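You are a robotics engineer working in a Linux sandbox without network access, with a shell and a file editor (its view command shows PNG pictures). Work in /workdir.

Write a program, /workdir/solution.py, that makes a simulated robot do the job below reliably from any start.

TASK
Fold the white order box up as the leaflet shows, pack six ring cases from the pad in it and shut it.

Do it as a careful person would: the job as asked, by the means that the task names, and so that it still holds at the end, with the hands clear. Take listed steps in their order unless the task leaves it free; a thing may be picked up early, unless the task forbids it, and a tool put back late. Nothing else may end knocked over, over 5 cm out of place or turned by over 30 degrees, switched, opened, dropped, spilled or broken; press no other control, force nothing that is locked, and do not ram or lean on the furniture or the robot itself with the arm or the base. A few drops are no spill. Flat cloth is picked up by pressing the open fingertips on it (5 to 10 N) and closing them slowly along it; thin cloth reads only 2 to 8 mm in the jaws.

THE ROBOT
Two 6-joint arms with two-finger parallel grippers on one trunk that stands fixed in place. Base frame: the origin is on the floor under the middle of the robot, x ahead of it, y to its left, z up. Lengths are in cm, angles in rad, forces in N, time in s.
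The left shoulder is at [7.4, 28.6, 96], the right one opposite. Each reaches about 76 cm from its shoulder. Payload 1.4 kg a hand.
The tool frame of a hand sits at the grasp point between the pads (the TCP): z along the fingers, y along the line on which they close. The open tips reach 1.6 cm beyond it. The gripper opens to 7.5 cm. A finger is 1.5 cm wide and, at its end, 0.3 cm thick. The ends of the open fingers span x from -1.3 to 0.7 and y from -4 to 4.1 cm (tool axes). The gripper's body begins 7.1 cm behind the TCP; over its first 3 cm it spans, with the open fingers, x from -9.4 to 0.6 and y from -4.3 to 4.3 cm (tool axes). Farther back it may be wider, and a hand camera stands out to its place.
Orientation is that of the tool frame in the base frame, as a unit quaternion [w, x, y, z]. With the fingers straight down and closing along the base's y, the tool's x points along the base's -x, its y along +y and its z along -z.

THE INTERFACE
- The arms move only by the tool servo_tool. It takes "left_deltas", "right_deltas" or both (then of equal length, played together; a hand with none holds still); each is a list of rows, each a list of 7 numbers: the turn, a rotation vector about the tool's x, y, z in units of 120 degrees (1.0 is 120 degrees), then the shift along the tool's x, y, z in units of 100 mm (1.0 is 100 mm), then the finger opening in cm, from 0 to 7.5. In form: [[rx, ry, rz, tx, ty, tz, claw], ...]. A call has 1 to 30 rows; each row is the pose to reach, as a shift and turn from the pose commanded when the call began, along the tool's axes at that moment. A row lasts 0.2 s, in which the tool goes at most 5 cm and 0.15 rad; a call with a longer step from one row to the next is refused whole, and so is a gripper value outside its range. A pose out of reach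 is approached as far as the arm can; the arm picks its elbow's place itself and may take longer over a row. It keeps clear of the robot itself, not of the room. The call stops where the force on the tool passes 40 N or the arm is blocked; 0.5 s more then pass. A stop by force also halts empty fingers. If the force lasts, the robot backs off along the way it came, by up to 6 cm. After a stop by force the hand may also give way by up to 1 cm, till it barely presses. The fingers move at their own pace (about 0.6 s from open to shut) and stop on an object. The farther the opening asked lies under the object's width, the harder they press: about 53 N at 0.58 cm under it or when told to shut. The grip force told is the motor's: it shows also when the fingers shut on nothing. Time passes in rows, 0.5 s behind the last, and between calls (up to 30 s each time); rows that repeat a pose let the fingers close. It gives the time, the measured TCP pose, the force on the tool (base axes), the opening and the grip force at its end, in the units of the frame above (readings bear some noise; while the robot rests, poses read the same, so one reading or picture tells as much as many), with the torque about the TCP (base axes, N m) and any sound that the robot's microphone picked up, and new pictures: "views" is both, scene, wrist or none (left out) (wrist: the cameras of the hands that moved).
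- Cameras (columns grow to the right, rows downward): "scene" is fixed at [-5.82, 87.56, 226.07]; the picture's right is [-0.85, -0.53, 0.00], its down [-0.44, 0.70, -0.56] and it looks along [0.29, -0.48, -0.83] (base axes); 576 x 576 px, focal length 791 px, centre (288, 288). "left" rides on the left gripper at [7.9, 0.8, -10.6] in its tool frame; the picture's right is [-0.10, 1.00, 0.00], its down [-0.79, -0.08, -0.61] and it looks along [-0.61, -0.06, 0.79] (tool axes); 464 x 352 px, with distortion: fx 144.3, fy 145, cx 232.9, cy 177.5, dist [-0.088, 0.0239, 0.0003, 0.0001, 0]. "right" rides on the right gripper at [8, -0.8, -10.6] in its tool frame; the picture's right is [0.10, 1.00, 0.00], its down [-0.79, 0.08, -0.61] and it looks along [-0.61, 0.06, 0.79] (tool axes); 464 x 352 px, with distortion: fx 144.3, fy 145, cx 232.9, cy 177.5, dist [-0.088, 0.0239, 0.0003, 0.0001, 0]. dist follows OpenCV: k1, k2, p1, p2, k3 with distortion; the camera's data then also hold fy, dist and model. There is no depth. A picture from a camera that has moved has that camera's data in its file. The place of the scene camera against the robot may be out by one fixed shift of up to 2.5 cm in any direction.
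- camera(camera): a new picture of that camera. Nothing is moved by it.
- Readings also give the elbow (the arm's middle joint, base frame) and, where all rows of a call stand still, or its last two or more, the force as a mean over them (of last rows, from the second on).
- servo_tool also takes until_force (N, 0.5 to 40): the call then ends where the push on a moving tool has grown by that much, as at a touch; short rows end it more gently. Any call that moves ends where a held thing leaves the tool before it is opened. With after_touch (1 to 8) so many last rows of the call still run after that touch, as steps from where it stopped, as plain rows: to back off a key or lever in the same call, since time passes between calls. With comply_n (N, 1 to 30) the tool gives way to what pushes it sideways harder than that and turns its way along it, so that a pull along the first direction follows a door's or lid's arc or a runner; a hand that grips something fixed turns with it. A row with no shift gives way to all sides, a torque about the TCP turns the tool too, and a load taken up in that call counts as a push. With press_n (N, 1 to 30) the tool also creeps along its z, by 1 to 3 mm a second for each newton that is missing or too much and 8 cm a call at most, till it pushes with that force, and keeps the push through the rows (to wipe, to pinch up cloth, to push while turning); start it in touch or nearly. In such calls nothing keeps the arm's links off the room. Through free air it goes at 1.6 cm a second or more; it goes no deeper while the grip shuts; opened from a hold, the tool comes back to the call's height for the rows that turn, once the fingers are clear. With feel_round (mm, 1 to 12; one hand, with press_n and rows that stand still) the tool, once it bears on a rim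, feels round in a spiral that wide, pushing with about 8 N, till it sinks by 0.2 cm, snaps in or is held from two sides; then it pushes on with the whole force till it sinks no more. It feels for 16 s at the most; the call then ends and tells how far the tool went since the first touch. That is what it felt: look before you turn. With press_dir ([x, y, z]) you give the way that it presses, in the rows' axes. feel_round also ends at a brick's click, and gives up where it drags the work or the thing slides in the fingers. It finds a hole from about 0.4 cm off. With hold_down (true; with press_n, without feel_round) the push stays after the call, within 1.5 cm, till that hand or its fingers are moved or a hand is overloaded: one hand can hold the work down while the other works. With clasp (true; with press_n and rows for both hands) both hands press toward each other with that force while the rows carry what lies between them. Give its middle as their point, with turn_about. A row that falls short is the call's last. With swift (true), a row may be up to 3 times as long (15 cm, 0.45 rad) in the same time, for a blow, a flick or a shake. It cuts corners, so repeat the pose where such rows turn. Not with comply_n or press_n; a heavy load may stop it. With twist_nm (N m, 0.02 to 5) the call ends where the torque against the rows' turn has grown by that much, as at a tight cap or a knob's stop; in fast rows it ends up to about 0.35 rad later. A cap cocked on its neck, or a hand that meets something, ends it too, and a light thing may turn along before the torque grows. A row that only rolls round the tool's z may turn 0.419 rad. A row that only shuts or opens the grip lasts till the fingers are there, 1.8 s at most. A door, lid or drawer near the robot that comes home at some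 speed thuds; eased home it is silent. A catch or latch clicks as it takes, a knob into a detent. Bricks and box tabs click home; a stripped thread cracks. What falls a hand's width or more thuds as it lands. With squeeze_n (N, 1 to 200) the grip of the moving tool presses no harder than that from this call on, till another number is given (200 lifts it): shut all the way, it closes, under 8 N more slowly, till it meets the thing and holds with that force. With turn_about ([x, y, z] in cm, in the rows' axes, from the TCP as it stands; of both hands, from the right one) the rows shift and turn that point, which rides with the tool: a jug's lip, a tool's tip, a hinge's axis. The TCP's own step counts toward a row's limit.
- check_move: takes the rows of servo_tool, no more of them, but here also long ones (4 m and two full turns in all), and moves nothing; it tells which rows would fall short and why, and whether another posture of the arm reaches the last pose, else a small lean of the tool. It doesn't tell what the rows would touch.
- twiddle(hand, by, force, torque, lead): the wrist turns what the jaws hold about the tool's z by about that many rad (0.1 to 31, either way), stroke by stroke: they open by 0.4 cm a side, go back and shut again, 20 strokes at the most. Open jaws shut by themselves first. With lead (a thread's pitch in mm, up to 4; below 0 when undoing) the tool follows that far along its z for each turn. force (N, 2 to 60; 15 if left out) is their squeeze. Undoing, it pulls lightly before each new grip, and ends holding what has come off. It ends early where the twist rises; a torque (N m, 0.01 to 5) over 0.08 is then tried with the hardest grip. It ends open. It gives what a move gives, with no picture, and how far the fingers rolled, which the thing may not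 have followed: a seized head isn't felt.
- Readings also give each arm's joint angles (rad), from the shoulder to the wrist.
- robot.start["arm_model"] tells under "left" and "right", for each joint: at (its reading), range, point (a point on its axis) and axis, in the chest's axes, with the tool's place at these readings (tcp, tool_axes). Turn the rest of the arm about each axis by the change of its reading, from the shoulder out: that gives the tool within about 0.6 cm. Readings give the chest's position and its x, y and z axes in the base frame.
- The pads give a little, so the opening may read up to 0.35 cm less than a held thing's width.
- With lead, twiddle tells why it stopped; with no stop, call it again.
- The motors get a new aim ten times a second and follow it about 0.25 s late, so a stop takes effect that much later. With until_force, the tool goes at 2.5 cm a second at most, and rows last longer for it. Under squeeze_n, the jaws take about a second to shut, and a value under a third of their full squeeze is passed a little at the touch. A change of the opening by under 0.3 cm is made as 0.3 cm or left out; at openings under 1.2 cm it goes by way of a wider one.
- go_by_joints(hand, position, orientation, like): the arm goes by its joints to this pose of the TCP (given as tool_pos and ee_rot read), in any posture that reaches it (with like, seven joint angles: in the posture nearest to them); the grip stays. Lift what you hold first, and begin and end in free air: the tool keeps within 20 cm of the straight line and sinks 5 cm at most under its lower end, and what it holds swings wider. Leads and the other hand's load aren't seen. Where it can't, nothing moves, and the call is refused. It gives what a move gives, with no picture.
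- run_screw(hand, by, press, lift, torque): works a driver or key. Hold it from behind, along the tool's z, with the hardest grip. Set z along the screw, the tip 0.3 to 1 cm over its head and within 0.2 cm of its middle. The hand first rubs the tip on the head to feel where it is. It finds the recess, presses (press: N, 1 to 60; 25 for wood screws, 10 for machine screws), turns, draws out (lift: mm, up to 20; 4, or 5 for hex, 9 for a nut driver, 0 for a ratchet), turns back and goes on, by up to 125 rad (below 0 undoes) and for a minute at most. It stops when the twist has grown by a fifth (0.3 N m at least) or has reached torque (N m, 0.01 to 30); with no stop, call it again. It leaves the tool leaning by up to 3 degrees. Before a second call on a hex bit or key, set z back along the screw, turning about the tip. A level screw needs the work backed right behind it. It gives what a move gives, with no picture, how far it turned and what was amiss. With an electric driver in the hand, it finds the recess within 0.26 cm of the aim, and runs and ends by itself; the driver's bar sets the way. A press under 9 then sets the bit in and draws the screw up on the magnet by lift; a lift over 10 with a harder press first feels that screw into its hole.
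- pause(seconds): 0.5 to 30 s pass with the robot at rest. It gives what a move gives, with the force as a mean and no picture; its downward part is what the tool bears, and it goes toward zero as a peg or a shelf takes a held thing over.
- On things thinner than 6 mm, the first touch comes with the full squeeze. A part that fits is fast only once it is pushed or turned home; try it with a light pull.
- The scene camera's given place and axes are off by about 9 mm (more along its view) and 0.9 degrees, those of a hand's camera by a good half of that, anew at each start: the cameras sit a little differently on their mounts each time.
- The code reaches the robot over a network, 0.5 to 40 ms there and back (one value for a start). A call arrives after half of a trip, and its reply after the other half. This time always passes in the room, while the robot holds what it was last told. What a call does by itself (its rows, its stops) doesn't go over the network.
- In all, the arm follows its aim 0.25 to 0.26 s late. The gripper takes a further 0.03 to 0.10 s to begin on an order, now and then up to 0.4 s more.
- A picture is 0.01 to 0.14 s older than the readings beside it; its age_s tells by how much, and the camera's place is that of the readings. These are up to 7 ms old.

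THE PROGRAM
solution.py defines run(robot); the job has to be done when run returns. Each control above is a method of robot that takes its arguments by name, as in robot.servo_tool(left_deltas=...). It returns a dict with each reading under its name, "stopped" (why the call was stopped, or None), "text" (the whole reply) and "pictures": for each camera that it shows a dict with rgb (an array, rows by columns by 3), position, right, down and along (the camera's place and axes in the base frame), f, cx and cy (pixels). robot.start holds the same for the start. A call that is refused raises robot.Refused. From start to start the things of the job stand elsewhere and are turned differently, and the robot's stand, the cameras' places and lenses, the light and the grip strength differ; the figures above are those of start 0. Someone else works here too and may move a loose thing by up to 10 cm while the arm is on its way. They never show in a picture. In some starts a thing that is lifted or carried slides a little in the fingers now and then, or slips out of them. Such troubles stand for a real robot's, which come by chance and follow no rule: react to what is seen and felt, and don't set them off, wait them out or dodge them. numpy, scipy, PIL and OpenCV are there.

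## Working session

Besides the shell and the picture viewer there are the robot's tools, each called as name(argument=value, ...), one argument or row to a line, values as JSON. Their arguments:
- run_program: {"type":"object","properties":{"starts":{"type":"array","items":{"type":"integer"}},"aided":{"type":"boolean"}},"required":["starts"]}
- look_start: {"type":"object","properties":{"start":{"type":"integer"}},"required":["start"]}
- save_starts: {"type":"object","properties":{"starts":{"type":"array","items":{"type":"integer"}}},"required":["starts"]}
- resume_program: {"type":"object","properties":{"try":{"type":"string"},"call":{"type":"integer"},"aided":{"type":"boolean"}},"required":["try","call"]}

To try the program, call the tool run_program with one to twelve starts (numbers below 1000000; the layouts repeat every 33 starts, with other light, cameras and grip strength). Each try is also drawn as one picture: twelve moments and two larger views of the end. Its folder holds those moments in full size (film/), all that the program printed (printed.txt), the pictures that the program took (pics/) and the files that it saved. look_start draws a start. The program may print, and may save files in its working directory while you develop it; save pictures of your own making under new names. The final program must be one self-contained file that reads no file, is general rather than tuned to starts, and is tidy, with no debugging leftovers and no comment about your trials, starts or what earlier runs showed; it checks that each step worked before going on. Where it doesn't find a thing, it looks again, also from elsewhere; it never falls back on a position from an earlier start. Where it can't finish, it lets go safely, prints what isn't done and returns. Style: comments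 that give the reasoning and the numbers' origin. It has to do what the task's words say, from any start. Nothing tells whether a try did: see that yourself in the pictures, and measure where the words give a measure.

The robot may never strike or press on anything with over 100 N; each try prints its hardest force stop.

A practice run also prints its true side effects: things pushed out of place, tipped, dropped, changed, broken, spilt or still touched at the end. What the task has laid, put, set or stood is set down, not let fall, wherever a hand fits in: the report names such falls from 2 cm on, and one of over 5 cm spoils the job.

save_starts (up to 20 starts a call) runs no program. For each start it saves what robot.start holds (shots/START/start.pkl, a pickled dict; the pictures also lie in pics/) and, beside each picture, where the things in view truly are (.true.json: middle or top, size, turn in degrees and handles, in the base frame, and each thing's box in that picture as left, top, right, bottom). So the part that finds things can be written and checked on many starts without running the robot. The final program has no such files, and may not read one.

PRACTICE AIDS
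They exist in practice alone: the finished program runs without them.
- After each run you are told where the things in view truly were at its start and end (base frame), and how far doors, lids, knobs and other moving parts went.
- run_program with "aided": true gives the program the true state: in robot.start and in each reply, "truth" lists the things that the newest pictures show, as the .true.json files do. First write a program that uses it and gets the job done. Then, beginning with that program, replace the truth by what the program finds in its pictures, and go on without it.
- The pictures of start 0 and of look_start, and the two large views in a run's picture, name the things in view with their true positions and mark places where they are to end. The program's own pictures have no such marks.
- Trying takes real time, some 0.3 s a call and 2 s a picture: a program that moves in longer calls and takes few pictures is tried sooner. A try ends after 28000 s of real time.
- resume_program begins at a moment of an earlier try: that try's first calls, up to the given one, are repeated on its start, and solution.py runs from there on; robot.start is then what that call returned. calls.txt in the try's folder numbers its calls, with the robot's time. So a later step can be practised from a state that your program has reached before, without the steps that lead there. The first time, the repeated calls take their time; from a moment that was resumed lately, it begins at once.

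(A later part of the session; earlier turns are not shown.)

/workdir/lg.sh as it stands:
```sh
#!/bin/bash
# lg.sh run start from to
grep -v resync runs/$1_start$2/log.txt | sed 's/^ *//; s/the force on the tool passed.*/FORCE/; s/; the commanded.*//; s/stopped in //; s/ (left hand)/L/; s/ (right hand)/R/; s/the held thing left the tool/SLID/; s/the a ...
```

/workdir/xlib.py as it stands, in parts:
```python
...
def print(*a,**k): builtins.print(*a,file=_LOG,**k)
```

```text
truly, at the start (base frame, cm): white order box middle [38.3, 5.5, 75.1], turned -14.0 degrees; ring case middle [41.7, -37.8, 76.9], turned 42.0 degrees; white order box inside top [38.3, 5.6, 75.3], turned -14.0 degrees; ring case middle [37.2, -19.6, 76.9], turned 43.0 degrees; ring case middle [42.5, -26.2, 76.9], turned 40.0 degrees; ring case middle [47.9, -32.8, 76.9], turned 35.0 degrees; ring case middle [31.0, -24.6, 76.9], turned 36.0 degrees; ring case middle [36.3, -31.2, 76.9], turned 44.0 degrees; white order box left front ear middle [23.4, -1.9, 75.1], turned to -0.0 degrees (shut 90.0, open 0.0); white order box left side middle [26.0, 8.5, 75.1], turned to 0.0 degrees (shut 90.0, open 0.0); white order box front wall middle [35.7, -4.8, 75.1], turned to -0.0 degrees (shut 90.0, open 0.0); white order box wall top middle [35.0, -7.6, 75.1], turned to 0.0 degrees (shut 90.0, open 0.0); white order box inner wall middle [34.4, -10.2, 75.1], turned to 0.0 degrees (shut 90.0, open 0.0); pad middle [39.4, -28.7, 75.3], turned 39.0 degrees; white order box left back ear middle [28.6, 18.8, 75.1], turned to 0.0 degrees (shut 90.0, open 0.0); white order box back wall middle [40.9, 15.8, 75.1], turned to -0.0 degrees (shut 90.0, open 0.0)
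truly, at the end (base frame, cm): white order box middle [40.9, 13.1, 75.1], turned -5.0 degrees; ring case middle [46.6, 15.6, 76.6], turned -6.0 degrees; white order box inside top [41.0, 13.3, 75.3], turned -5.0 degrees; ring case middle [41.4, 16.1, 76.6], turned -5.0 degrees; ring case middle [35.6, 16.8, 76.6], turned -6.0 degrees; ring case middle [46.2, 8.7, 76.6], turned -6.0 degrees; ring case middle [40.7, 9.4, 76.6], turned -5.0 degrees; ring case middle [35.3, 10.0, 76.6], turned -5.0 degrees; white order box lid flap middle [41.5, 19.1, 95.0], turned to 40.3 degrees (shut 90.0, open 0.0); white order box wall top middle [40.2, 5.3, 80.1], turned to 78.4 degrees (shut 90.0, open 0.0); white order box left lid wing middle [31.9, 21.5, 86.3], turned to 89.3 degrees (shut 90.0, open 0.0); white order box inner wall middle [40.3, 5.7, 77.8], turned to 100.6 degrees (shut 90.0, open 0.0); white order box front wall middle [40.2, 5.0, 77.6], turned to 89.5 degrees (shut 90.0, open 0.0); white order box lid middle [41.8, 22.5, 86.4], turned to 52.5 degrees (shut 90.0, open 0.0); white order box left side middle [30.8, 14.0, 77.6], turned to 89.3 degrees (shut 90.0, open 0.0); white order box right lid wing middle [51.3, 19.7, 86.3], turned to 89.6 degrees (shut 90.0, open 0.0)
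truly, parts that move: white order box left front ear turns from 90 (shut) to 0 (open) degrees: -0 at the start, -15.1 to 162.3 on the way, 89.6 at the end; white order box left side turns from 90 (shut) to 0 (open) degrees: 0 at the start, 0 to 143.3 on the way, 89.3 at the end; white order box front wall turns from 90 (shut) to 0 (open) degrees: -0 at the start, -1.1 to 90.6 on the way, 89.5 at the end; white order box wall top turns from 90 (shut) to 0 (open) degrees: 0 at the start, -0.3 to 80.8 on the way, 78.4 at the end; white order box inner wall turns from 90 (shut) to 0 (open) degrees: 0 at the start, -0.1 to 127.7 on the way, 100.6 at the end; white order box left back ear turns from 90 (shut) to 0 (open) degrees: 0 at the start, -16.5 to 172 on the way, 89 at the end; white order box back wall turns from 90 (shut) to 0 (open) degrees: -0 at the start, -1 to 90.7 on the way, 51.1 at the end; white order box left lid wing turns from 90 (shut) to 0 (open) degrees: 0 at the start, 0 to 160.9 on the way, 89.3 at the end
dev time limit

start 208: the program ran to its end; ended at 1551 s after 1066 calls; force stops 2, the hardest at 40 N; side effects: none; picture: runs/113_start208/film.png
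truly, at the start (base frame, cm): white order box middle [49.3, 23.0, 75.1], turned 36.0 degrees; ring case middle [54.1, -6.8, 76.9], turned -11.0 degrees; white order box inside top [49.2, 23.1, 75.3], turned 36.0 degrees; ring case middle [41.9, -21.1, 76.9], turned -12.0 degrees; ring case middle [49.6, -23.2, 76.9], turned -19.0 degrees; ring case middle [51.8, -15.0, 76.9], turned -14.0 degrees; ring case middle [44.1, -12.9, 76.9], turned -10.0 degrees; ring case middle [46.3, -4.7, 76.9], turned -18.0 degrees; white order box left side middle [39.1, 15.6, 75.1], turned to 0.0 degrees (shut 90.0, open 0.0); white order box left back ear middle [32.9, 24.2, 75.1], turned to 0.0 degrees (shut 90.0, open 0.0); white order box left front ear middle [45.3, 6.9, 75.1], turned to 0.0 degrees (shut 90.0, open 0.0); white order box left lid wing middle [27.6, 33.3, 75.1], turned to -0.0 degrees (shut 90.0, open 0.0); white order box back wall middle [43.1, 31.6, 75.1], turned to -0.0 degrees (shut 90.0, open 0.0); pink mould half middle [47.5, -35.0, 75.8], turned -84.0 degrees; white order box front wall middle [55.5, 14.3, 75.1], turned to -0.0 degrees (shut 90.0, open 0.0); white order box lid middle [37.2, 39.8, 75.1], turned to -0.0 degrees (shut 90.0, open 0.0)
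truly, at the end (base frame, cm): white order box middle [40.8, 17.5, 75.1], turned -12.0 degrees; ring case middle [46.4, 18.2, 76.6], turned 77.0 degrees; white order box inside top [40.8, 17.7, 75.3], turned -12.0 degrees; ring case middle [40.8, 19.3, 76.6], turned 78.0 degrees; ring case middle [35.4, 20.7, 76.6], turned 78.0 degrees; ring case middle [45.5, 12.5, 76.6], turned 78.0 degrees; ring case middle [39.8, 13.8, 76.6], turned 78.0 degrees; ring case middle [34.3, 15.0, 76.6], turned 77.0 degrees; white order box lid flap middle [42.0, 23.5, 95.2], turned to 31.3 degrees (shut 90.0, open 0.0); white order box right lid wing middle [51.8, 22.9, 86.3], turned to 89.7 degrees (shut 90.0, open 0.0); white order box lid middle [42.7, 26.7, 86.4], turned to 52.8 degrees (shut 90.0, open 0.0); white order box wall top middle [39.2, 9.8, 80.1], turned to 82.1 degrees (shut 90.0, open 0.0); white order box right side middle [50.7, 15.4, 77.6], turned to 89.4 degrees (shut 90.0, open 0.0); white order box inner wall middle [39.2, 10.2, 77.7], turned to 97.0 degrees (shut 90.0, open 0.0); white order box left lid wing middle [32.8, 26.9, 86.3], turned to 88.6 degrees (shut 90.0, open 0.0); white order box front wall middle [39.1, 9.5, 77.6], turned to 89.5 degrees (shut 90.0, open 0.0)
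truly, parts that move: white order box left side turns from 90 (shut) to 0 (open) degrees: 0 at the start, 0 to 148 on the way, 89.7 at the end; white order box left back ear turns from 90 (shut) to 0 (open) degrees: 0 at the start, -27.8 to 172 on the way, 89.1 at the end; white order box left front ear turns from 90 (shut) to 0 (open) degrees: 0 at the start, -27.8 to 169.2 on the way, 89.6 at the end; white order box left lid wing turns from 90 (shut) to 0 (open) degrees: -0 at the start, -0 to 154.3 on the way, 88.6 at the end; white order box back wall turns from 90 (shut) to 0 (open) degrees: -0 at the start, -1.4 to 90.8 on the way, 51 at the end; white order box front wall turns from 90 (shut) to 0 (open) degrees: -0 at the start, -0.3 to 90.6 on the way, 89.5 at the end; white order box lid turns from 90 (shut) to 0 (open) degrees: -0 at the start, -0.4 to 87.8 on the way, 52.8 at the end; white order box lid flap turns from 90 (shut) to 0 (open) degrees: 0 at the start, 0 to 128.6 on the way, 31.3 at the end
dev time limit

start 209: the program ran to its end; ended at 1403 s after 964 calls; force stops 0; side effects: none; picture: runs/113_start209/film.png
truly, at the start (base frame, cm): white order box middle [46.7, 11.7, 75.1], turned 11.0 degrees; ring case middle [47.0, -24.7, 76.9], turned -17.0 degrees; white order box inside top [46.6, 11.8, 75.3], turned 11.0 degrees; ring case middle [44.4, -32.8, 76.9], turned -22.0 degrees; ring case middle [49.6, -16.6, 76.9], turned -14.0 degrees; ring case middle [42.0, -14.2, 76.9], turned -21.0 degrees; ring case middle [36.8, -30.4, 76.9], turned -15.0 degrees; ring case middle [39.4, -22.3, 76.9], turned -13.0 degrees; white order box left side middle [34.3, 9.2, 75.1], turned to 0.0 degrees (shut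 90.0, open 0.0); pad middle [43.2, -23.5, 75.3], turned -18.0 degrees; white order box left front ear middle [36.4, -1.3, 75.1], turned to -0.0 degrees (shut 90.0, open 0.0); white order box left back ear middle [32.2, 19.6, 75.1], turned to 0.0 degrees (shut 90.0, open 0.0); white order box front wall middle [48.7, 1.3, 75.1], turned to -0.0 degrees (shut 90.0, open 0.0); white order box wall top middle [49.3, -1.5, 75.1], turned to 0.0 degrees (shut 90.0, open 0.0); white order box back wall middle [44.6, 22.1, 75.1], turned to -0.0 degrees (shut 90.0, open 0.0); pink mould half middle [42.5, -45.0, 75.8], turned -84.0 degrees
truly, at the end (base frame, cm): white order box middle [41.2, 13.3, 75.1], turned -4.0 degrees; ring case middle [46.9, 15.6, 76.6], turned -5.0 degrees; white order box inside top [41.2, 13.5, 75.3], turned -4.0 degrees; ring case middle [41.2, 16.4, 76.6], turned -5.0 degrees; ring case middle [35.7, 16.8, 76.6], turned -5.0 degrees; ring case middle [46.1, 8.8, 76.6], turned -6.0 degrees; ring case middle [40.5, 9.4, 76.6], turned -5.0 degrees; ring case middle [35.0, 9.9, 76.6], turned -4.0 degrees; pink mould half middle [42.5, -45.0, 75.8], turned -84.0 degrees; white order box left back ear middle [34.4, 21.7, 77.6], turned to 89.6 degrees (shut 90.0, open 0.0); white order box back wall middle [41.8, 21.5, 77.6], turned to 87.6 degrees (shut 90.0, open 0.0); pad middle [43.2, -23.5, 75.3], turned -18.0 degrees; white order box left lid wing middle [31.6, 14.5, 77.9], turned to 90.0 degrees (shut 90.0, open 0.0); white order box left side middle [31.1, 14.1, 77.6], turned to 89.6 degrees (shut 90.0, open 0.0); white order box lid middle [41.2, 14.0, 79.8], turned to 94.5 degrees (shut 90.0, open 0.0); white order box right back ear middle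 [49.2, 20.5, 77.6], turned to 90.0 degrees (shut 90.0, open 0.0)
truly, parts that move: white order box left side turns from 90 (shut) to 0 (open) degrees: 0 at the start, 0 to 144.2 on the way, 89.6 at the end; white order box left front ear turns from 90 (shut) to 0 (open) degrees: -0 at the start, -17.8 to 165.7 on the way, 89.6 at the end; white order box left back ear turns from 90 (shut) to 0 (open) degrees: 0 at the start, -18.1 to 172 on the way, 89.6 at the end; white order box front wall turns from 90 (shut) to 0 (open) degrees: -0 at the start, -1 to 90.6 on the way, 89.5 at the end; white order box wall top turns from 90 (shut) to 0 (open) degrees: 0 at the start, -0.4 to 81 on the way, 78.8 at the end; white order box back wall turns from 90 (shut) to 0 (open) degrees: -0 at the start, -0.7 to 90.7 on the way, 87.6 at the end; white order box inner wall turns from 90 (shut) to 0 (open) degrees: 0 at the start, 0 to 122.9 on the way, 100.2 at the end; white order box left lid wing turns from 90 (shut) to 0 (open) degrees: 0 at the start, 0 to 158.2 on the way, 90 at the end

start 215: the program ran to its end; ended at 1552 s after 1165 calls; force stops 0; side effects: ring case is still touched; picture: runs/113_start215/film.png
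truly, at the start (base frame, cm): white order box middle [51.0, 13.5, 75.1], turned -172.0 degrees; ring case middle [52.0, -37.6, 76.9], turned -94.0 degrees; white order box inside top [51.0, 13.3, 75.3], turned -172.0 degrees; ring case middle [52.7, -29.7, 76.9], turned -90.0 degrees; ring case middle [60.5, -38.3, 76.9], turned -91.0 degrees; ring case middle [43.6, -37.0, 76.9], turned -99.0 degrees; ring case middle [44.2, -29.0, 76.9], turned -92.0 degrees; ring case middle [61.1, -30.3, 76.9], turned -98.0 degrees; white order box right back ear middle [39.9, 1.3, 75.1], turned to 0.0 degrees (shut 90.0, open 0.0); white order box right side middle [38.5, 11.8, 75.1], turned to 0.0 degrees (shut 90.0, open 0.0); white order box right lid wing middle [42.3, -8.9, 75.1], turned to 0.0 degrees (shut 90.0, open 0.0); white order box right front ear middle [37.0, 22.4, 75.1], turned to -0.0 degrees (shut 90.0, open 0.0); white order box back wall middle [52.4, 3.0, 75.1], turned to -0.0 degrees (shut 90.0, open 0.0); pink mould half middle [42.5, -50.0, 75.8], turned -84.0 degrees; white order box lid middle [53.7, -7.1, 75.1], turned to -0.0 degrees (shut 90.0, open 0.0); white order box front wall middle [49.5, 24.0, 75.1], turned to -0.0 degrees (shut 90.0, open 0.0)
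truly, at the end (base frame, cm): white order box middle [40.9, 4.0, 75.1], turned 1.0 degrees; ring case middle [45.4, -41.3, 77.5], turned 85.0 degrees; white order box inside top [40.9, 4.2, 75.3], turned 1.0 degrees; ring case middle [47.2, -44.4, 76.3], turned -75.0 degrees; ring case middle [46.3, 7.2, 76.6], turned -89.0 degrees; ring case middle [53.0, -29.4, 76.9], turned -90.0 degrees; ring case middle [61.5, -30.1, 76.9], turned -98.0 degrees; ring case middle [60.8, -38.1, 76.9], turned -91.0 degrees; pad middle [52.7, -33.4, 75.3], turned -95.0 degrees; white order box lid flap middle [40.6, 26.6, 90.3], turned to 71.2 degrees (shut 90.0, open 0.0); yellow mould half middle [55.5, -50.0, 75.8], turned -95.0 degrees; white order box left lid wing middle [30.9, 20.6, 84.9], turned to 87.1 degrees (shut 90.0, open 0.0); pink mould half middle [42.5, -50.0, 75.8], turned -84.0 degrees; white order box lid middle [40.7, 21.7, 83.3], turned to 4.1 degrees (shut 90.0, open 0.0); white order box front wall middle [41.0, -4.2, 77.6], turned to 89.5 degrees (shut 90.0, open 0.0); white order box wall top middle [41.0, -3.8, 80.1], turned to 78.3 degrees (shut 90.0, open 0.0)
truly, parts that move: white order box right back ear turns from 90 (shut) to 0 (open) degrees: 0 at the start, -23.3 to 171.4 on the way, 94.3 at the end; white order box right side turns from 90 (shut) to 0 (open) degrees: 0 at the start, 0 to 146.5 on the way, 88.7 at the end; white order box right lid wing turns from 90 (shut) to 0 (open) degrees: 0 at the start, 0 to 162.4 on the way, 91 at the end; white order box right front ear turns from 90 (shut) to 0 (open) degrees: -0 at the start, -23 to 160.4 on the way, 89.6 at the end; white order box back wall turns from 90 (shut) to 0 (open) degrees: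 -0 at the start, -1.5 to 90.7 on the way, 38 at the end; white order box lid turns from 90 (shut) to 0 (open) degrees: -0 at the start, -0.7 to 16.4 on the way, 4.1 at the end; white order box front wall turns from 90 (shut) to 0 (open) degrees: -0 at the start, -0.3 to 90.6 on the way, 89.5 at the end; white order box inner wall turns from 90 (shut) to 0 (open) degrees: -0 at the start, -0 to 127.6 on the way, 100.7 at the end
Setback in packing: not all six ring cases are in the box.
dev time limit

start 223: the program ran to its end; ended at 1551 s after 1078 calls; force stops 3, the hardest at 43 N; side effects: none; picture: runs/113_start223/film.png
truly, at the start (base frame, cm): white order box middle [41.2, 8.0, 75.1], turned 13.0 degrees; ring case middle [37.8, -25.2, 76.9], turned 84.0 degrees; white order box inside top [41.2, 8.1, 75.3], turned 13.0 degrees; ring case middle [38.2, -17.3, 76.9], turned 91.0 degrees; ring case middle [54.8, -26.0, 76.9], turned 90.0 degrees; ring case middle [46.7, -17.6, 76.9], turned 88.0 degrees; ring case middle [46.3, -25.6, 76.9], turned 92.0 degrees; ring case middle [55.2, -18.0, 76.9], turned 83.0 degrees; white order box left side middle [28.9, 5.2, 75.1], turned to -0.0 degrees (shut 90.0, open 0.0); white order box left back ear middle [26.6, 15.5, 75.1], turned to 0.0 degrees (shut 90.0, open 0.0); white order box left front ear middle [31.3, -5.3, 75.1], turned to -0.0 degrees (shut 90.0, open 0.0); pad middle [46.5, -21.6, 75.3], turned 87.0 degrees; white order box back wall middle [38.9, 18.3, 75.1], turned to -0.0 degrees (shut 90.0, open 0.0); white order box front wall middle [43.6, -2.4, 75.1], turned to -0.0 degrees (shut 90.0, open 0.0); white order box wall top middle [44.2, -5.1, 75.1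], turned to 0.0 degrees (shut 90.0, open 0.0); pink mould half middle [37.5, -45.0, 75.8], turned -84.0 degrees
truly, at the end (base frame, cm): white order box middle [40.9, 3.8, 75.1], turned 1.0 degrees; ring case middle [46.3, 7.1, 76.6], turned 90.0 degrees; white order box inside top [40.9, 4.0, 75.3], turned 1.0 degrees; ring case middle [40.6, 7.1, 76.6], turned 91.0 degrees; ring case middle [35.1, 6.9, 76.6], turned 91.0 degrees; ring case middle [46.2, 0.9, 76.6], turned 90.0 degrees; ring case middle [40.8, 1.0, 76.6], turned 90.0 degrees; ring case middle [35.2, 0.7, 76.6], turned 91.0 degrees; white order box lid flap middle [40.7, 26.2, 90.5], turned to 71.4 degrees (shut 90.0, open 0.0); white order box lid middle [40.8, 21.4, 83.4], turned to 4.9 degrees (shut 90.0, open 0.0); white order box left lid wing middle [31.0, 20.3, 85.0], turned to 88.3 degrees (shut 90.0, open 0.0); white order box right lid wing middle [50.5, 20.5, 85.0], turned to 89.5 degrees (shut 90.0, open 0.0); white order box back wall middle [40.8, 13.9, 76.7], turned to 38.1 degrees (shut 90.0, open 0.0); pink mould half middle [37.5, -45.0, 75.8], turned -84.0 degrees; white order box left back ear middle [33.4, 11.3, 77.6], turned to 94.7 degrees (shut 90.0, open 0.0); white order box right back ear middle [48.3, 11.5, 77.6], turned to 94.6 degrees (shut 90.0, open 0.0)
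truly, parts that move: white order box left side turns from 90 (shut) to 0 (open) degrees: -0 at the start, -0 to 146.3 on the way, 89.5 at the end; white order box left back ear turns from 90 (shut) to 0 (open) degrees: 0 at the start, -23.6 to 172 on the way, 94.7 at the end; white order box left front ear turns from 90 (shut) to 0 (open) degrees: -0 at the start, -23.3 to 166.2 on the way, 89.6 at the end; white order box back wall turns from 90 (shut) to 0 (open) degrees: -0 at the start, -1.3 to 90.7 on the way, 38.1 at the end; white order box front wall turns from 90 (shut) to 0 (open) degrees: -0 at the start, -1 to 90.6 on the way, 89.6 at the end; white order box wall top turns from 90 (shut) to 0 (open) degrees: 0 at the start, -0.4 to 80.1 on the way, 77.8 at the end; white order box lid flap turns from 90 (shut) to 0 (open) degrees: 0 at the start, 0 to 128.3 on the way, 71.4 at the end; white order box lid turns from 90 (shut) to 0 (open) degrees: -0 at the start, -0.7 to 17.8 on the way, 4.9 at the end
Setback in raising the sides: the left side does not come off the table.
dev time limit

start 227: the program ran to its end; ended at 1337 s after 937 calls; force stops 1, the hardest at 40 N; side effects: none; picture: runs/113_start227/film.png
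truly, at the start (base frame, cm): white order box middle [50.3, 25.1, 75.1], turned 16.0 degrees; ring case middle [44.7, -7.8, 76.9], turned 62.0 degrees; white order box inside top [50.2, 25.2, 75.3], turned 16.0 degrees; ring case middle [55.8, -4.1, 76.9], turned 66.0 degrees; ring case middle [63.5, -7.6, 76.9], turned 61.0 degrees; ring case middle [60.2, -14.9, 76.9], turned 68.0 degrees; ring case middle [48.1, -0.5, 76.9], turned 69.0 degrees; ring case middle [52.5, -11.3, 76.9], turned 70.0 degrees; white order box left front ear middle [41.1, 11.3, 75.1], turned to -0.0 degrees (shut 90.0, open 0.0); white order box left side middle [38.1, 21.6, 75.1], turned to 0.0 degrees (shut 90.0, open 0.0); white order box left back ear middle [35.3, 31.8, 75.1], turned to 0.0 degrees (shut 90.0, open 0.0); locating pin middle [43.0, -58.5, 76.6], turned -90.0 degrees; white order box front wall middle [53.2, 14.8, 75.1], turned to -0.0 degrees (shut 90.0, open 0.0); white order box wall top middle [53.9, 12.1, 75.1], turned to 0.0 degrees (shut 90.0, open 0.0); white order box inner wall middle [54.7, 9.5, 75.1], turned to 0.0 degrees (shut 90.0, open 0.0); locating pin middle [43.0, -62.5, 76.6], turned -90.0 degrees
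truly, at the end (base frame, cm): white order box middle [41.0, 15.1, 75.1], turned -1.0 degrees; ring case middle [46.7, 16.6, 76.6], turned 178.0 degrees; white order box inside top [41.0, 15.3, 75.3], turned -1.0 degrees; ring case middle [41.0, 17.1, 76.6], turned 178.0 degrees; ring case middle [35.2, 17.3, 76.6], turned 178.0 degrees; ring case middle [46.5, 11.5, 76.6], turned 179.0 degrees; ring case middle [41.0, 11.9, 76.6], turned 178.0 degrees; ring case middle [35.1, 11.9, 76.6], turned 89.0 degrees; white order box left back ear middle [33.8, 23.1, 77.6], turned to 89.8 degrees (shut 90.0, open 0.0); white order box back wall middle [41.2, 23.4, 77.6], turned to 87.9 degrees (shut 90.0, open 0.0); pink mould half middle [47.5, -30.0, 75.8], turned -84.0 degrees; white order box left lid wing middle [31.3, 15.8, 77.8], turned to 87.9 degrees (shut 90.0, open 0.0); white order box lid middle [41.0, 15.8, 79.7], turned to 94.6 degrees (shut 90.0, open 0.0); white order box left side middle [30.9, 15.4, 77.6], turned to 89.7 degrees (shut 90.0, open 0.0); white order box right back ear middle [48.6, 22.7, 77.6], turned to 90.2 degrees (shut 90.0, open 0.0); mould clamp middle [55.5, -45.0, 78.8], turned -90.0 degrees
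truly, parts that move: white order box left front ear turns from 90 (shut) to 0 (open) degrees: -0 at the start, -18.6 to 172 on the way, 89.6 at the end; white order box left side turns from 90 (shut) to 0 (open) degrees: 0 at the start, 0 to 144.7 on the way, 89.7 at the end; white order box left back ear turns from 90 (shut) to 0 (open) degrees: 0 at the start, -18.9 to 172 on the way, 89.8 at the end; white order box front wall turns from 90 (shut) to 0 (open) degrees: -0 at the start, -1.2 to 90.6 on the way, 89.5 at the end; white order box wall top turns from 90 (shut) to 0 (open) degrees: 0 at the start, -0.5 to 82.2 on the way, 80 at the end; white order box inner wall turns from 90 (shut) to 0 (open) degrees: 0 at the start, -0.1 to 132.5 on the way, 99.1 at the end; white order box left lid wing turns from 90 (shut) to 0 (open) degrees: 0 at the start, 0 to 146.3 on the way, 87.9 at the end; white order box lid turns from 90 (shut) to 0 (open) degrees: -0 at the start, -2.6 to 94.6 on the way, 94.6 at the end
```

```bash
cd /workdir; for d in runs/113_*; do echo -n "$(basename $d): "; grep -E "felt" $d/log.txt | awk '{printf "%s ", $2}' | cut -c1-120; echo -n "  "; grep -E "tuck " $d/log.txt | head -2 | cut -c1-100; grep SETBACK $d/log.txt | cut -c1-100; done
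```

```text
113_start191: 65 67 70 71 72 72 72 70 71 74 77 79 81 82 83 67 69 72 75 78 80 82 83 84 68 69 71 74 78 81 83 84 84 68 69 71 74 77 79 82 
      tuck [-0.8 -0.4  6.5] bw=91 l=86 lf=40 llw=89 rlw=90 mv [-0.   2.2]
    tuck [-0.9 -0.4  6.3] bw=90 l=86 lf=30 llw=89 rlw=90 mv [-0.1  2. ]
SETBACK the lid does not stay shut None
113_start193: 67 68 69 70 70 70 70 68 69 69 69 69 70 68 68 69 69 69 69 67 68 70 72 72 79 81 83 83 68 69 70 74 78 80 82 83 84 68 69 71 
      tuck [-0.1  0.6  8.6] bw=86 l=78 lf=71 llw=88 rlw=90 mv [-0.5  2.6]
    tuck [-0.7 -0.5  6.3] bw=90 l=86 lf=41 llw=88 rlw=90 mv [-0.6  1.7]
SETBACK the lid does not stay shut None
113_start198: 66 67 70 74 77 79 80 81 82 67 68 71 75 78 79 81 82 83 68 68 72 74 78 80 81 82 83 69 
      tuck [-0.6 -0.5  6.5] bw=86 l=85 lf=41 llw=90 rlw=92 mv [-0.   1.3]
    tuck [-0.9 -0.5  6.4] bw=86 l=86 lf=35 llw=90 rlw=92 mv [-0.1  1.5]
SETBACK the lid does not stay shut #421/626sleft hand would fall short: row 13, 14 (row 13: the arm 
113_start199:   SETBACK not all six ring cases are in the box #423/646sleft hand would fall short: row 14 (row 14: t
113_start201: 66 67 71 71 72 72 73 71 71 71 72 72 72 70 70 71 71 71 81 83 84 69 69 72 75 78 81 83 83 85 
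      tuck [-0.6 -0.5  6.3] bw=87 l=86 lf=39 llw=88 rlw=91 mv [-0.1  2.4]
    tuck [-0.9 -0.5  6.1] bw=86 l=86 lf=32 llw=88 rlw=90 mv [-0.2  2.1]
113_start204: 65 66 67 71 75 79 82 84 88 
      tuck [-0.5 -0.3  5.7] bw=86 l=92 lf=88 llw=90 rlw=88 mv [-0.3  1.4]
113_start206: 66 68 71 71 72 71 72 70 70 70 70 70 71 69 70 70 70 70 70 68 69 71 71 72 72 72 70 71 71 72 72 72 69 70 70 72 72 80 82 84 
      tuck [-0.1  0.6  8.5] bw=85 l=78 lf=72 llw=89 rlw=90 mv [-0.3  2.7]
    tuck [-0.5 -0.4  6.3] bw=85 l=85 lf=43 llw=89 rlw=90 mv [-0.2  2.9]
113_start208: 64 66 69 73 77 80 81 83 84 66 68 71 73 76 80 82 84 85 67 69 71 74 77 81 83 84 85 
      tuck [-0.8 -0.7  6.3] bw=90 l=86 lf=39 llw=89 rlw=90 mv [0.3 1.8]
    tuck [-0.9 -0.6  6.2] bw=90 l=86 lf=30 llw=89 rlw=90 mv [0.3 2.2]
113_start209: 67 68 69 70 70 71 71 69 69 70 70 71 70 68 69 68 69 69 70 67 69 70 71 71 71 71 70 70 70 71 71 71 68 68 69 69 69 70 67 67 
      tuck [-0.4  0.5  8.7] bw=86 l=78 lf=72 llw=90 rlw=91 mv [-0.3  2.6]
    tuck [-0.4  0.1  8.7] bw=86 l=79 lf=72 llw=90 rlw=91 mv [-0.3  2.9]
113_start215:   SETBACK not all six ring cases are in the box None
113_start223:   SETBACK the left side does not come off the table None
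113_start227: 65 65 67 69 73 79 81 84 87 
      tuck [-0.6 -0.3  5.8] bw=87 l=92 lf=87 llw=88 rlw=89 mv [-0.2  1. ]
```

```bash
cd /workdir && for s in 193 198 208 204; do echo == $s; n=$(grep -v resync runs/113_start$s/log.txt | grep -n "DONE packing" | cut -d: -f1); ./lg.sh 113 $s $((n+1)) $((n+19)) 110 | sed 's/w 0.. g [0-9]* //' ; done
```

```text
== 193
#758/1047s shut_lid
felt 67 tip [-8.6 -0.1] bw 91 l 67 lf 70 mv [-0.7 -0.2]
r [-1.9 -8.3  9.5] f 1 bw=91 l=67 lf=70 mv [-0.7 -0.2] 2
r [-1.9 -7.8  8.9] f 2 bw=91 l=67 lf=77 mv [-0.7 -0.2] 2
r [-2.2 -7.   8.4] f 3 bw=87 l=72 lf=90 mv [-0.7 -0.2] 2
r [-1.9 -5.7  8.7] f 3 bw=86 l=76 lf=89 mv [-0.8  0.9] 0
r [-1.7 -5.6  8.1] f 2 bw=86 l=76 lf=88 mv [-0.7  1.2] 0
l [-0.3  0.3  8.6] f 1 bw=86 l=77 lf=87 mv [-0.7  1.2] 0
felt 68 tip [-5.6  8.1] bw 86 l 77 lf 87 mv [-0.7  1.2]
r [-1.7 -5.6  7.8] f 1 bw=86 l=77 lf=86 mv [-0.7  1.3] 0
l [-0.4  0.3  8.4] f 3 bw=86 l=78 lf=84 mv [-0.7  1.3] 0
felt 69 tip [-5.6  7.8] bw 86 l 78 lf 84 mv [-0.7  1.3]
r [-1.8 -5.7  7.5] f 3 bw=86 l=78 lf=84 mv [-0.7  1.3] 0
l [-0.4  0.2  8.3] f 6 bw=86 l=78 lf=84 mv [-0.7  1.3] 0
felt 70 tip [-5.7  7.5] bw 86 l 78 lf 84 mv [-0.7  1.3]
r [-1.9 -5.7  7.3] f 3 bw=86 l=78 lf=84 mv [-0.7  1.3] 0
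l [-0.4  0.2  8.3] f 10 bw=86 l=78 lf=84 mv [-0.7  1.3] 0
felt 70 tip [-5.7  7.3] bw 86 l 78 lf 84 mv [-0.7  1.3]
r [-1.9 -5.7  7.3] f 2 bw=86 l=78 lf=84 mv [-0.7  1.3] 0
== 198
#822/1181s shut_lid
felt 66 tip [-8.6 -0.5] bw 91 l 69 lf 71 mv [-0.2 -0.2]
r [-2.1 -8.2  9.5] f 1 bw=91 l=69 lf=71 mv [-0.2 -0.3] 0
r [-2.1 -7.5  8.9] f 2 bw=91 l=69 lf=73 mv [-0.2 -0.3] 0
r [-2.2 -7.   8.5] f 2 bw=86 l=75 lf=80 mv [-0.2 -0.2] 0
r [-1.9 -5.7  8.7] f 3 bw=86 l=77 lf=82 mv [-0.2  0.7] -2
r [-1.8 -5.4  8.3] f 2 bw=86 l=78 lf=79 mv [-0.1  1.2] -2
l [-0.2  0.5  8.7] f 4 bw=86 l=78 lf=78 mv [-0.1  1.2] -2
felt 67 tip [-5.4  8.3] bw 86 l 78 lf 78 mv [-0.1  1.2]
r [-1.8 -5.4  8.3] f 2 bw=86 l=78 lf=78 mv [-0.1  1.2] -2
l [-0.2  0.2  8.3] f 2 bw=88 l=79 lf=74 mv [-0.1  1.2] -2
felt 70 tip [-5.5  8.1] bw 88 l 79 lf 74 mv [-0.1  1.2]
r [-1.8 -5.4  7.6] f 2 bw=86 l=82 lf=68 mv [-0.   1.3] -2
l [-0.4 -0.1  7.7] f 1 bw=86 l=82 lf=66 mv [-0.   1.3] -2
felt 74 tip [-5.3  7.6] bw 86 l 82 lf 66 mv [-0.   1.3]
r [-1.6 -5.3  7.1] f 2 bw=86 l=85 lf=58 mv [-0.   1.3] -2
l [-0.6 -0.2  7.3] f 2 bw=86 l=84 lf=57 mv [-0.   1.3] -2
felt 77 tip [-5.3  7. ] bw 86 l 84 lf 57 mv [-0.   1.3]
r [-1.6 -5.1  6.8] f 3 bw=86 l=86 lf=52 mv [-0.   1.4] -2
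== 208
#897/1287s shut_lid
felt 64 tip [-8.6 -0.3] bw 91 l 65 lf 71 mv [0.1 0.1]
r [-2.2 -8.4  9.8] f 2 bw=91 l=65 lf=71 mv [0.1 0. ] -1
r [-2.3 -7.7  9.3] f 2 bw=91 l=65 lf=73 mv [0.1 0. ] -1
r [-2.2 -6.9  8.9] f 3 bw=90 l=67 lf=91 mv [0.1 0. ] -1
r [-1.8 -5.6  9.6] f 4 bw=85 l=73 lf=87 mv [0.2 0.6] -1
r [-1.6 -5.3  9.1] f 2 bw=85 l=74 lf=81 mv [0.5 1.2] -1
l [-0.1  0.3  8.9] f 3 bw=86 l=75 lf=79 mv [0.5 1.2] -1
felt 66 tip [-5.3  9.1] bw 86 l 75 lf 79 mv [0.3 1.3]
r [-1.6 -5.1  9. ] f 2 bw=86 l=76 lf=78 mv [0.5 1.4] -1
l [-0.1  0.   8.5] f 1 bw=88 l=76 lf=72 mv [0.5 1.4] -1
felt 69 tip [-5.2  8.9] bw 88 l 76 lf 72 mv [0.3 1.5]
r [-1.6 -5.1  8.3] f 2 bw=86 l=80 lf=72 mv [0.5 1.5] -1
l [-0.4 -0.2  7.9] f 2 bw=88 l=80 lf=72 mv [0.5 1.5] -1
felt 73 tip [-5.1  8.3] bw 88 l 80 lf 72 mv [0.3 1.6]
r [-1.6 -5.   7.6] f 1 bw=88 l=84 lf=64 mv [0.5 1.6] -1
l [-0.6 -0.3  7.4] f 1 bw=88 l=83 lf=62 mv [0.5 1.6] -1
felt 77 tip [-5.   7.6] bw 88 l 83 lf 62 mv [0.3 1.7]
r [-1.5 -4.9  7.1] f 3 bw=88 l=86 lf=56 mv [0.6 1.7] -1
== 204
#758/1112s shut_lid
felt 65 tip [-8.6 -0.2] bw 37 l 64 lf 71 mv [-0.  -0.1]
r [-2.  -8.4  9.9] f 2 bw=91 l=64 lf=71 mv [-0.2 -0.2] -1
r [-2.  -7.8  9.2] f 3 bw=91 l=65 lf=77 mv [-0.2 -0.2] -1
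r [-2.1 -7.   8.8] f 4 bw=90 l=65 lf=94 mv [-0.2 -0.2] -1
r [-2.  -6.   8.8] f 4 bw=87 l=69 lf=108 mv [-0.2 -0.2] -1
r [-2.  -5.9  8.4] f 2 bw=85 l=72 lf=108 mv [-0.1 -0.1] -1
l [0.1 0.4 8.8] f 3 bw=85 l=72 lf=108 mv [-0.1 -0.1] -1
felt 66 tip [-5.9  8.4] bw 85 l 72 lf 108 mv [-0.  -0.1]
r [-1.9 -5.8  8.2] f 3 bw=85 l=73 lf=107 mv [-0.1  0.1] -1
l [0.1 0.3 8.6] f 4 bw=85 l=74 lf=108 mv [-0.1  0.1] -1
felt 67 tip [-5.8  8.2] bw 85 l 74 lf 108 mv [-0.1  0.1]
r [-1.9 -5.8  7.9] f 3 bw=85 l=74 lf=107 mv [-0.1  0.2] 0
l [0.1 0.2 8.2] f 4 bw=86 l=77 lf=103 mv [-0.1  0.3] -1
felt 71 tip [-6.   7.7] bw 86 l 77 lf 103 mv [-0.1  0.3]
r [-1.9 -5.8  7.1] f 1 bw=86 l=78 lf=99 mv [0.  0.7] -1
l [-0.1  0.2  7.5] f 3 bw=86 l=82 lf=92 mv [-0.1  1. ] -1
felt 75 tip [-5.8  7.1] bw 86 l 82 lf 92 mv [-0.2  1. ]
r [-1.8 -5.5  6.3] f 2 bw=86 l=82 lf=92 mv [-0.1  1.4] -1
```

```bash
cd /workdir && for s in 199 215; do echo == $s; n=$(grep -v resync runs/113_start$s/log.txt | grep -n "DONE raising the back" | cut -d: -f1); ./lg.sh 113 $s $((n)) $((n+26)) 130 ; done; cat src/h_pack.py
```

```text
== 199
DONE raising the back wall #631/950s
#639/962s case [ 27.4 -20.6] [-24, -24, 30, 30] err [ 0.5 -0.4] 0
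#639/962s pick_case
#651/971s see 0.44/592 at 40.3 8.3 -9 err 0.4 0.0 0.4 bw=38? l=-1 lf=69
count []
#667/987s case [ 27.5 -20.8] [-25, -25, 30, 30] err [ 0.6 -0.6] 0
#667/987s pick_case
#679/996s BAD 0.39/592 at 40.2 8.4 -9 err 0.3 0.1 0.4 bw=38? l=-1 lf=69
#679/996s see 0.40/590 at 40.2 8.4 -9 err 0.3 0.1 0.4 bw=38? l=-1 lf=69
count []
#695/1015s case [ 27.3 -20.6] [-26, -26, 30, 30] err [ 0.4 -0.4] -2
#695/1015s pick_case
#707/1025s see 0.54/585 at 40.3 8.3 -9 err 0.4 -0.0 0.2 bw=38? l=-1 lf=69
count []
#723/1039s case [ 27.4 -20.7] [-24, -24, 30, 30] err [ 0.6 -0.5] 1
#723/1039s pick_case
#735/1049s see 0.40/592 at 40.3 8.4 -9 err 0.4 0.1 0.4 bw=38? l=-1 lf=69
count []
#751/1064s case [ 27.2 -20.7] [-24, -24, 30, 30] err [ 0.3 -0.5] 0
#751/1064s pick_case
#763/1072s see 0.40/590 at 40.3 8.2 -9 err 0.4 -0.1 0.3 bw=38? l=-0 lf=68(71)
count []
#780/1088s case [ 27.3 -20.7] [-24, -24, 30, 30] err [ 0.4 -0.5] 0
#780/1088s pick_case
#794/1100s see 0.55/594 at 40.3 8.4 -9 err 0.4 0.1 0.3 bw=39? l=-1 lf=69
count []
#810/1115s case [ 27.3 -20.7] [-24, -24, 30, 30] err [ 0.4 -0.5] 0
== 215
DONE raising the back wall #664/984s
#672/995s case [ 44.2 -29.2] [-1, -1, 20, 20] err [ 0.  -0.2] 1
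#672/995s pick_case
#684/1007s BAD 0.26/645 at 41.2 4.3 0 err 0.3 0.3 -0.7 bw=37? l=5 lf=67(71)
#684/1007s see 0.51/641 at 41.2 4.3 0 err 0.3 0.3 -0.7 bw=37? l=5 lf=67(71)
count []
#700/1026s case [ 44.  -32.2] [-2, -2, 20, 20] err [ 0.1 -0.2] 0
#700/1026s pick_case
#712/1038s BAD 0.34/636 at 41.3 4.3 0 err 0.4 0.3 -0.7 bw=39? l=4 lf=69
#712/1038s BAD 0.35/636 at 41.3 4.3 0 err 0.4 0.3 -0.7 bw=39? l=4 lf=69
#720/1048s BAD 0.34/563 at 41.3 4.3 -0 err 0.4 0.3 -1.0 bw=37? l=6 lf=64(71)
#720/1048s BAD 0.33/566 at 41.3 4.5 -0 err 0.4 0.5 -1.1 bw=39? l=4 lf=64(71)
#720/1048s see 0.53/567 at 41.3 4.5 -0 err 0.4 0.5 -1.1 bw=39? l=4 lf=64(71)
count []
#735/1069s case [ 43.9 -36.2] [-10, -10, 20, 20] err [-0.  -1.2] -7
#735/1069s pick_case
#747/1082s BAD 0.39/632 at 41.2 4.2 0 err 0.3 0.2 -0.8 bw=38? l=4 lf=69(71)
#747/1082s BAD 0.37/633 at 41.2 4.2 0 err 0.3 0.2 -0.8 bw=38? l=4 lf=69(71)
#756/1094s BAD 0.32/570 at 41.4 4.4 -0 err 0.5 0.4 -1.0 bw=39? l=3 lf=68(71)
#756/1094s BAD 0.34/567 at 41.4 4.4 -0 err 0.5 0.4 -1.0 bw=39? l=3 lf=68(71)
#756/1094s see 0.47/567 at 41.4 4.4 -0 err 0.5 0.4 -1.0 bw=39? l=4 lf=68(71)
count []
#771/1117s case [ 43.9 -36.6] [-7, -7, 20, 20] err [ 0.  -1.1] -3
#771/1117s pick_case
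#783/1130s see 0.50/637 at 41.2 4.2 0 err 0.3 0.2 -0.6 bw=39? l=5 lf=72
count []
#798/1144s case [ 44. -37.] [-1, -1, 20, 20] err [ 0.1 -0.9] 6


# ------------------------------------------------------------------------------------------- packing
# Two rows of three, farthest from the arm first. The fingers close across the rows, or across the columns where the
# arm reaches better that way, and there are 2 cm for them. Slanted by 20 degrees or more they clear the walls.

PLANS = [(0, [(X, Y) for Y in (3.3, -2.9) for X in (5.5, 0, -5.5)], (20, 25, 30, 35)),
         (90, [(X, Y) for Y in (2.7, -2.7) for X in (5.4, -0.25, -5.9)], (20, 25, 30, 35, 40, 44))]


def case_grip(arm, centre, yaw, slant, opening, rise=0.0, press=0.0):
    """Waypoint with the fingers on two faces of a case, slanting back toward the robot."""
    R = yawed(yaw) @ turn([0, -np.radians(slant), 0]) @ DOWN
    return arm.aim(centre + 0.3 * R[:, 2] + rise * UP, R, opening, -press * UP)


def in_reach(arm, centre, yaw, slant):
    return min(arm.slack(case_grip(arm, centre, yaw, slant, 5, rise)) for rise in (0, 7)) > 0.04


def packing_plan(rig, box):
    """For each place in the box: its centre, the hand's yaw there and the slants that reach it."""
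    for heading, places, slants in PLANS:
        centres, yaw = [box.at(*place, CARD + CASE_HEIGHT / 2) for place in places], box.yaw + heading
        plan = [(centre, yaw, [slant for slant in slants if in_reach(rig.right, centre, yaw, slant)]) for centre in centres]
        if all(slants for *_, slants in plan):
            return plan
    raise OutOfReach('the inside of the box is out of reach')


def choose_grip(arm, centre, yaw, slants):
    """The hand's yaw and slant at a case, and its slant in the box. Where these differ the case is set down on an edge."""
    yaws = sorted(((yaw + 45) % 90 - 45 + quarter for quarter in (-90, 0, 90)), key=lambda a: abs(a - 15))[:2]
    options = [(a + twist, slant, there) for a in yaws for twist in (0, -12, 12) for slant in range(20, 55, 5) for there in slants
               if abs(slant - there) <= 15 and in_reach(arm, centre, a + twist, slant)]
    return min(need(options, 'a ring case'),
               key=lambda o: 3 * abs(o[1] - o[2]) + o[1] + 2 * abs((o[0] - yaw + 45) % 90 - 45) + abs(o[0] - 15) / 20)


def pick_case(rig, centre, yaw, slant):
    """Grip a case and lift it just clear of the walls. True if it is in the fingers then."""
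    arm = rig.right
    grip = partial(case_grip, arm, centre, yaw, slant)
    rig.travel(arm, grip(6.4, 5))
    if rig.move(arm, *[grip(6.4, rise) for rise in (3, 1.8, 0.7, 0, 0)], *[grip(CASE - 0.4)] * 4) and holds_case(arm):
        rig.move(arm, *[grip(CASE - 0.4, rise) for rise in (1, 3, 5.5)])
        if holds_case(arm):
            return True
    rig.fly(arm, np.r_[arm.sent[:6], 6.4], grip(6.4, 7))
    return False


def holds_case(arm):
    return arm.grip > 4 and abs(arm.width - CASE) < 0.5


def set_case(rig, centre, yaw, slant):
    """Lower the held case onto the box's floor and let go."""
    grip = partial(case_grip, rig.right, centre, yaw, slant)
    rig.move(rig.right, *[grip(CASE - 0.4, rise) for rise in (4, 2, 0.8, 0.3)], *[grip(CASE - 0.4, 0, 2)] * 2)
    rig.fly(rig.right, *[grip(CASE + 0.7, rise) for rise in (0, 0, 1, 3, 5, 7)])
```

```bash
cd /workdir && sed -n 637,652p runs/113_start199/calls.txt | tr '\n' ';'; echo; sed -n 670,685p runs/113_start215/calls.txt | tr '\n' ';'; echo; grep -E "case \[|pick_case|set_case" runs/113_start215/log.txt | cut -c1-70 | sed -n 10,40p | grep -v pick_case; sed -n '/^def hand_axes/,/^def holding_floor/p' src/*.py | head -70; sed -n 1,26p src/a_core.py | grep -E "^[A-Z]"; grep -n "OUTER" src/d_crease.py | head -3; ls runs/113_start199/pics | wc -l; ls runs/113_start215/film
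```

```text
637 960.9 s pause;638 961.9 s pause;639 961.9 s camera;640 962.9 s servo_tool;641 963.6 s servo_tool;642 964.8 s servo_tool;643 965.6 s go_by_joints;644 965.7 s check_move;645 965.7 s check_move;646 967.5 s servo_tool;647 968.5 s pause;648 968.5 s camera;649 970.1 s servo_tool;650 971.2 s pause;651 971.2 s camera;652 975.0 s check_move;
670 994.0 s pause;671 995.0 s pause;672 995.0 s camera;673 996.5 s servo_tool;674 999.0 s servo_tool;675 1000.4 s servo_tool;676 1000.5 s check_move;677 1000.5 s check_move;678 1002.7 s servo_tool;679 1003.7 s pause;680 1003.8 s camera;681 1005.2 s servo_tool;682 1006.3 s pause;683 1007.3 s pause;684 1007.3 s camera;685 1014.1 s check_move;
  #835/1188s case [ 44.1 -37.5] [4, 4, 20, 20] err [ 0.2 -0.9] 6
  #865/1217s case [ 44.2 -38. ] [3, 3, 20, 20] err [ 0.3 -1. ] 5
  #908/1270s case [ 44.1 -38.6] [7, 7, 20, 20] err [ 0.1 -0.9] 12
  #946/1314s case [ 44.4 -39.1] [5, 5, 20, 20] err [ 0.3 -0.9] 22
  #974/1341s case [ 44.4 -39.5] [11, 11, 20, 20] err [ 0.2 -0.8] 3
  #1011/1379s case [ 44.5 -40. ] [16, 16, 20, 20] err [ 0.3 -0.8] -24
  #1046/1418s case [ 44.7 -40.3] [18, 18, 20, 20] err [ 0.2 -0.7] -27
  #1085/1463s case [ 45.3 -41.1] [18, 18, 20, 20] err [ 0.2 -0.8] 14
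  #1117/1494s case [ 52.3 -37.6] [-4, -4, 20, 20] err [ 0.  -0.3] 0
#1123/1504s set_case
  #1163/1548s case [ 53.1 -29.6] [0, 0, 20, 20] err [ 0.1 -0.2] 0
def hand_axes(box, over_x, over_y, plate):
    """Fingers down, the body leaning over toward the box's +X and +Y, the broad side toward the azimuth `plate`."""
    along = -box.axes @ [np.tan(np.radians(over_x)), np.tan(np.radians(over_y)), 1]
    return tool_axes(along, np.cross(box.axes @ [cos(plate), sin(plate), 0], along))


def touch_from_behind(box, name, spot, R):
    """Where the shut fingers' end is when they touch a panel's outside at `spot` or at its rim.

    Also gives the place of the touch, in the flat blank, and the panel's normal.
    """
    face, t = box.panel_poses()[name]
    wedge = WEDGE @ R.T @ face + [*spot, 0]
    touching = max(wedge[within(PANELS[name][3], wedge)], key=lambda p: p[2])
    return face @ [*spot, -touching[2]] + t, touching, face[:, 2]


@contextmanager
def holding_floor(rig, arm, box, off_middle=5, press=22):
Lengths are in cm, forces in N and angles in degrees, except joint angles and rotation vectors (rad).
TABLE = 75.0                                    # height of the table's top
UP = np.array([0.0, 0.0, 1.0])
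TIP = np.array([-0.3, 0.0, 1.6])                # middle between the fingers' ends, in tool axes
OPEN = 7.5
BULK = np.array([[x, side * y, z] for side in (1, -1) for x, y, z in
DOWN = np.diag([-1.0, 1.0, -1.0])               # fingers down, the camera on the robot's side
5:INNER, MIDDLE, OUTER = 1, 0, -1
64:        return self.leaning(lean) + [self.pose(-3.2, 0.9, lean, 1.1, OUTER, 13, inward=1.3)]
113:        return c.pose(edge + 0.9 - (wide - gap) / 2, z, tilt, gap, OUTER, share * press, 0.3, 3 * (share > 0))
428
00_0s.png
01_46s.png
02_93s.png
03_148s.png
04_237s.png
05_376s.png
06_525s.png
07_694s.png
08_859s.png
09_1059s.png
10_1305s.png
11_1552s.png
```

```bash
cd /workdir && grep -A6 -m1 "pick_case" runs/113_start199/log.txt | cut -c1-250; grep -A3 -m2 "pick_case" runs/113_start215/log.txt | cut -c1-200; ls runs/113_start215/pics | tail -3; python3 - <<'EOF'
import glob
from PIL import Image
calls=[l.split() for l in open('/workdir/runs/113_start215/calls.txt')]
cams=[int(c[0]) for c in calls if c[-1]=='camera']
pics=sorted(glob.glob('/workdir/runs/113_start215/pics/*.png'))
print(len(cams),len(pics),pics[:5])
ims=[]
for n in (672,700,735,771):
    i=cams.index(n); p=pics[i+len(pics)-len(cams)]; print(n,p); ims.append(Image.open(p).convert('RGB'))
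W=Image.new('RGB',(928,704))
for k,im in enumerate(ims): W.paste(im,((k%2)*464,(k//2)*352))
W.save('/workdir/tmp/a.png')
EOF
grep -n "^WEDGE" -B3 -A4 src/*.py; grep -n "^BULK" -A3 src/a_core.py
```

```text
#639/962s pick_case
   resync right [ 0.   -0.   -0.01  0.01  0.    0.  ] 965.6
  #651/971s see 0.44/592 at 40.3 8.3 -9 err 0.4 0.0 0.4 bw=38? l=-1 lf=69
count []
  #667/987s case [ 27.5 -20.8] [-25, -25, 30, 30] err [ 0.6 -0.6] 0
#667/987s pick_case
   resync right [ 0. -0. -0. -0.  0. -0.] 990.3
#672/995s pick_case
  #684/1007s BAD 0.26/645 at 41.2 4.3 0 err 0.3 0.3 -0.7 bw=37? l=5 lf=67(71)
  #684/1007s see 0.51/641 at 41.2 4.3 0 err 0.3 0.3 -0.7 bw=37? l=5 lf=67(71)
count []
--
#700/1026s pick_case
  #712/1038s BAD 0.34/636 at 41.3 4.3 0 err 0.4 0.3 -0.7 bw=39? l=4 lf=69
  #712/1038s BAD 0.35/636 at 41.3 4.3 0 err 0.4 0.3 -0.7 bw=39? l=4 lf=69
  #720/1048s BAD 0.34/563 at 41.3 4.3 -0 err 0.4 0.3 -1.0 bw=37? l=6 lf=64(71)
992_right.png
997_right.json
997_right.png
192 195 ['/workdir/runs/113_start215/pics/000_left.png', '/workdir/runs/113_start215/pics/000_right.png', '/workdir/runs/113_start215/pics/000_scene.png', '/workdir/runs/113_start215/pics/004_scene.png', '/workdir/runs/113_start215/pics/006_left.png']
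672 /workdir/runs/113_start215/pics/250_left.png
700 /workdir/runs/113_start215/pics/315_left.png
735 /workdir/runs/113_start215/pics/377_left.png
771 /workdir/runs/113_start215/pics/464_left.png
src/f_tray.py-3-# ---------------------------------------------------------------------------------------------- tray
src/f_tray.py-4-
src/f_tray.py-5-# Points on the four edges of the wedge that the shut fingers form, from TIP in tool axes.
src/f_tray.py:6:WEDGE = np.array([[x, y * (0.3 + 0.27 * h), -h] for h in np.arange(0, 5, 0.1) for x in (0.8, -0.6 - 1.1 * h)
src/f_tray.py-7-                  for y in (1, -1)])
src/f_tray.py-8-
src/f_tray.py-9-
src/f_tray.py-10-def hand_axes(box, over_x, over_y, plate):
23:BULK = np.array([[x, side * y, z] for side in (1, -1) for x, y, z in
24-                 ((-9.2, 2.5, -5.7), (-9.1, 4.3, -8.7), (0.9, 4.3, -8.7), (9.7, 2, -10.7))])
25-DOWN = np.diag([-1.0, 1.0, -1.0])               # fingers down, the camera on the robot's side
26-
```

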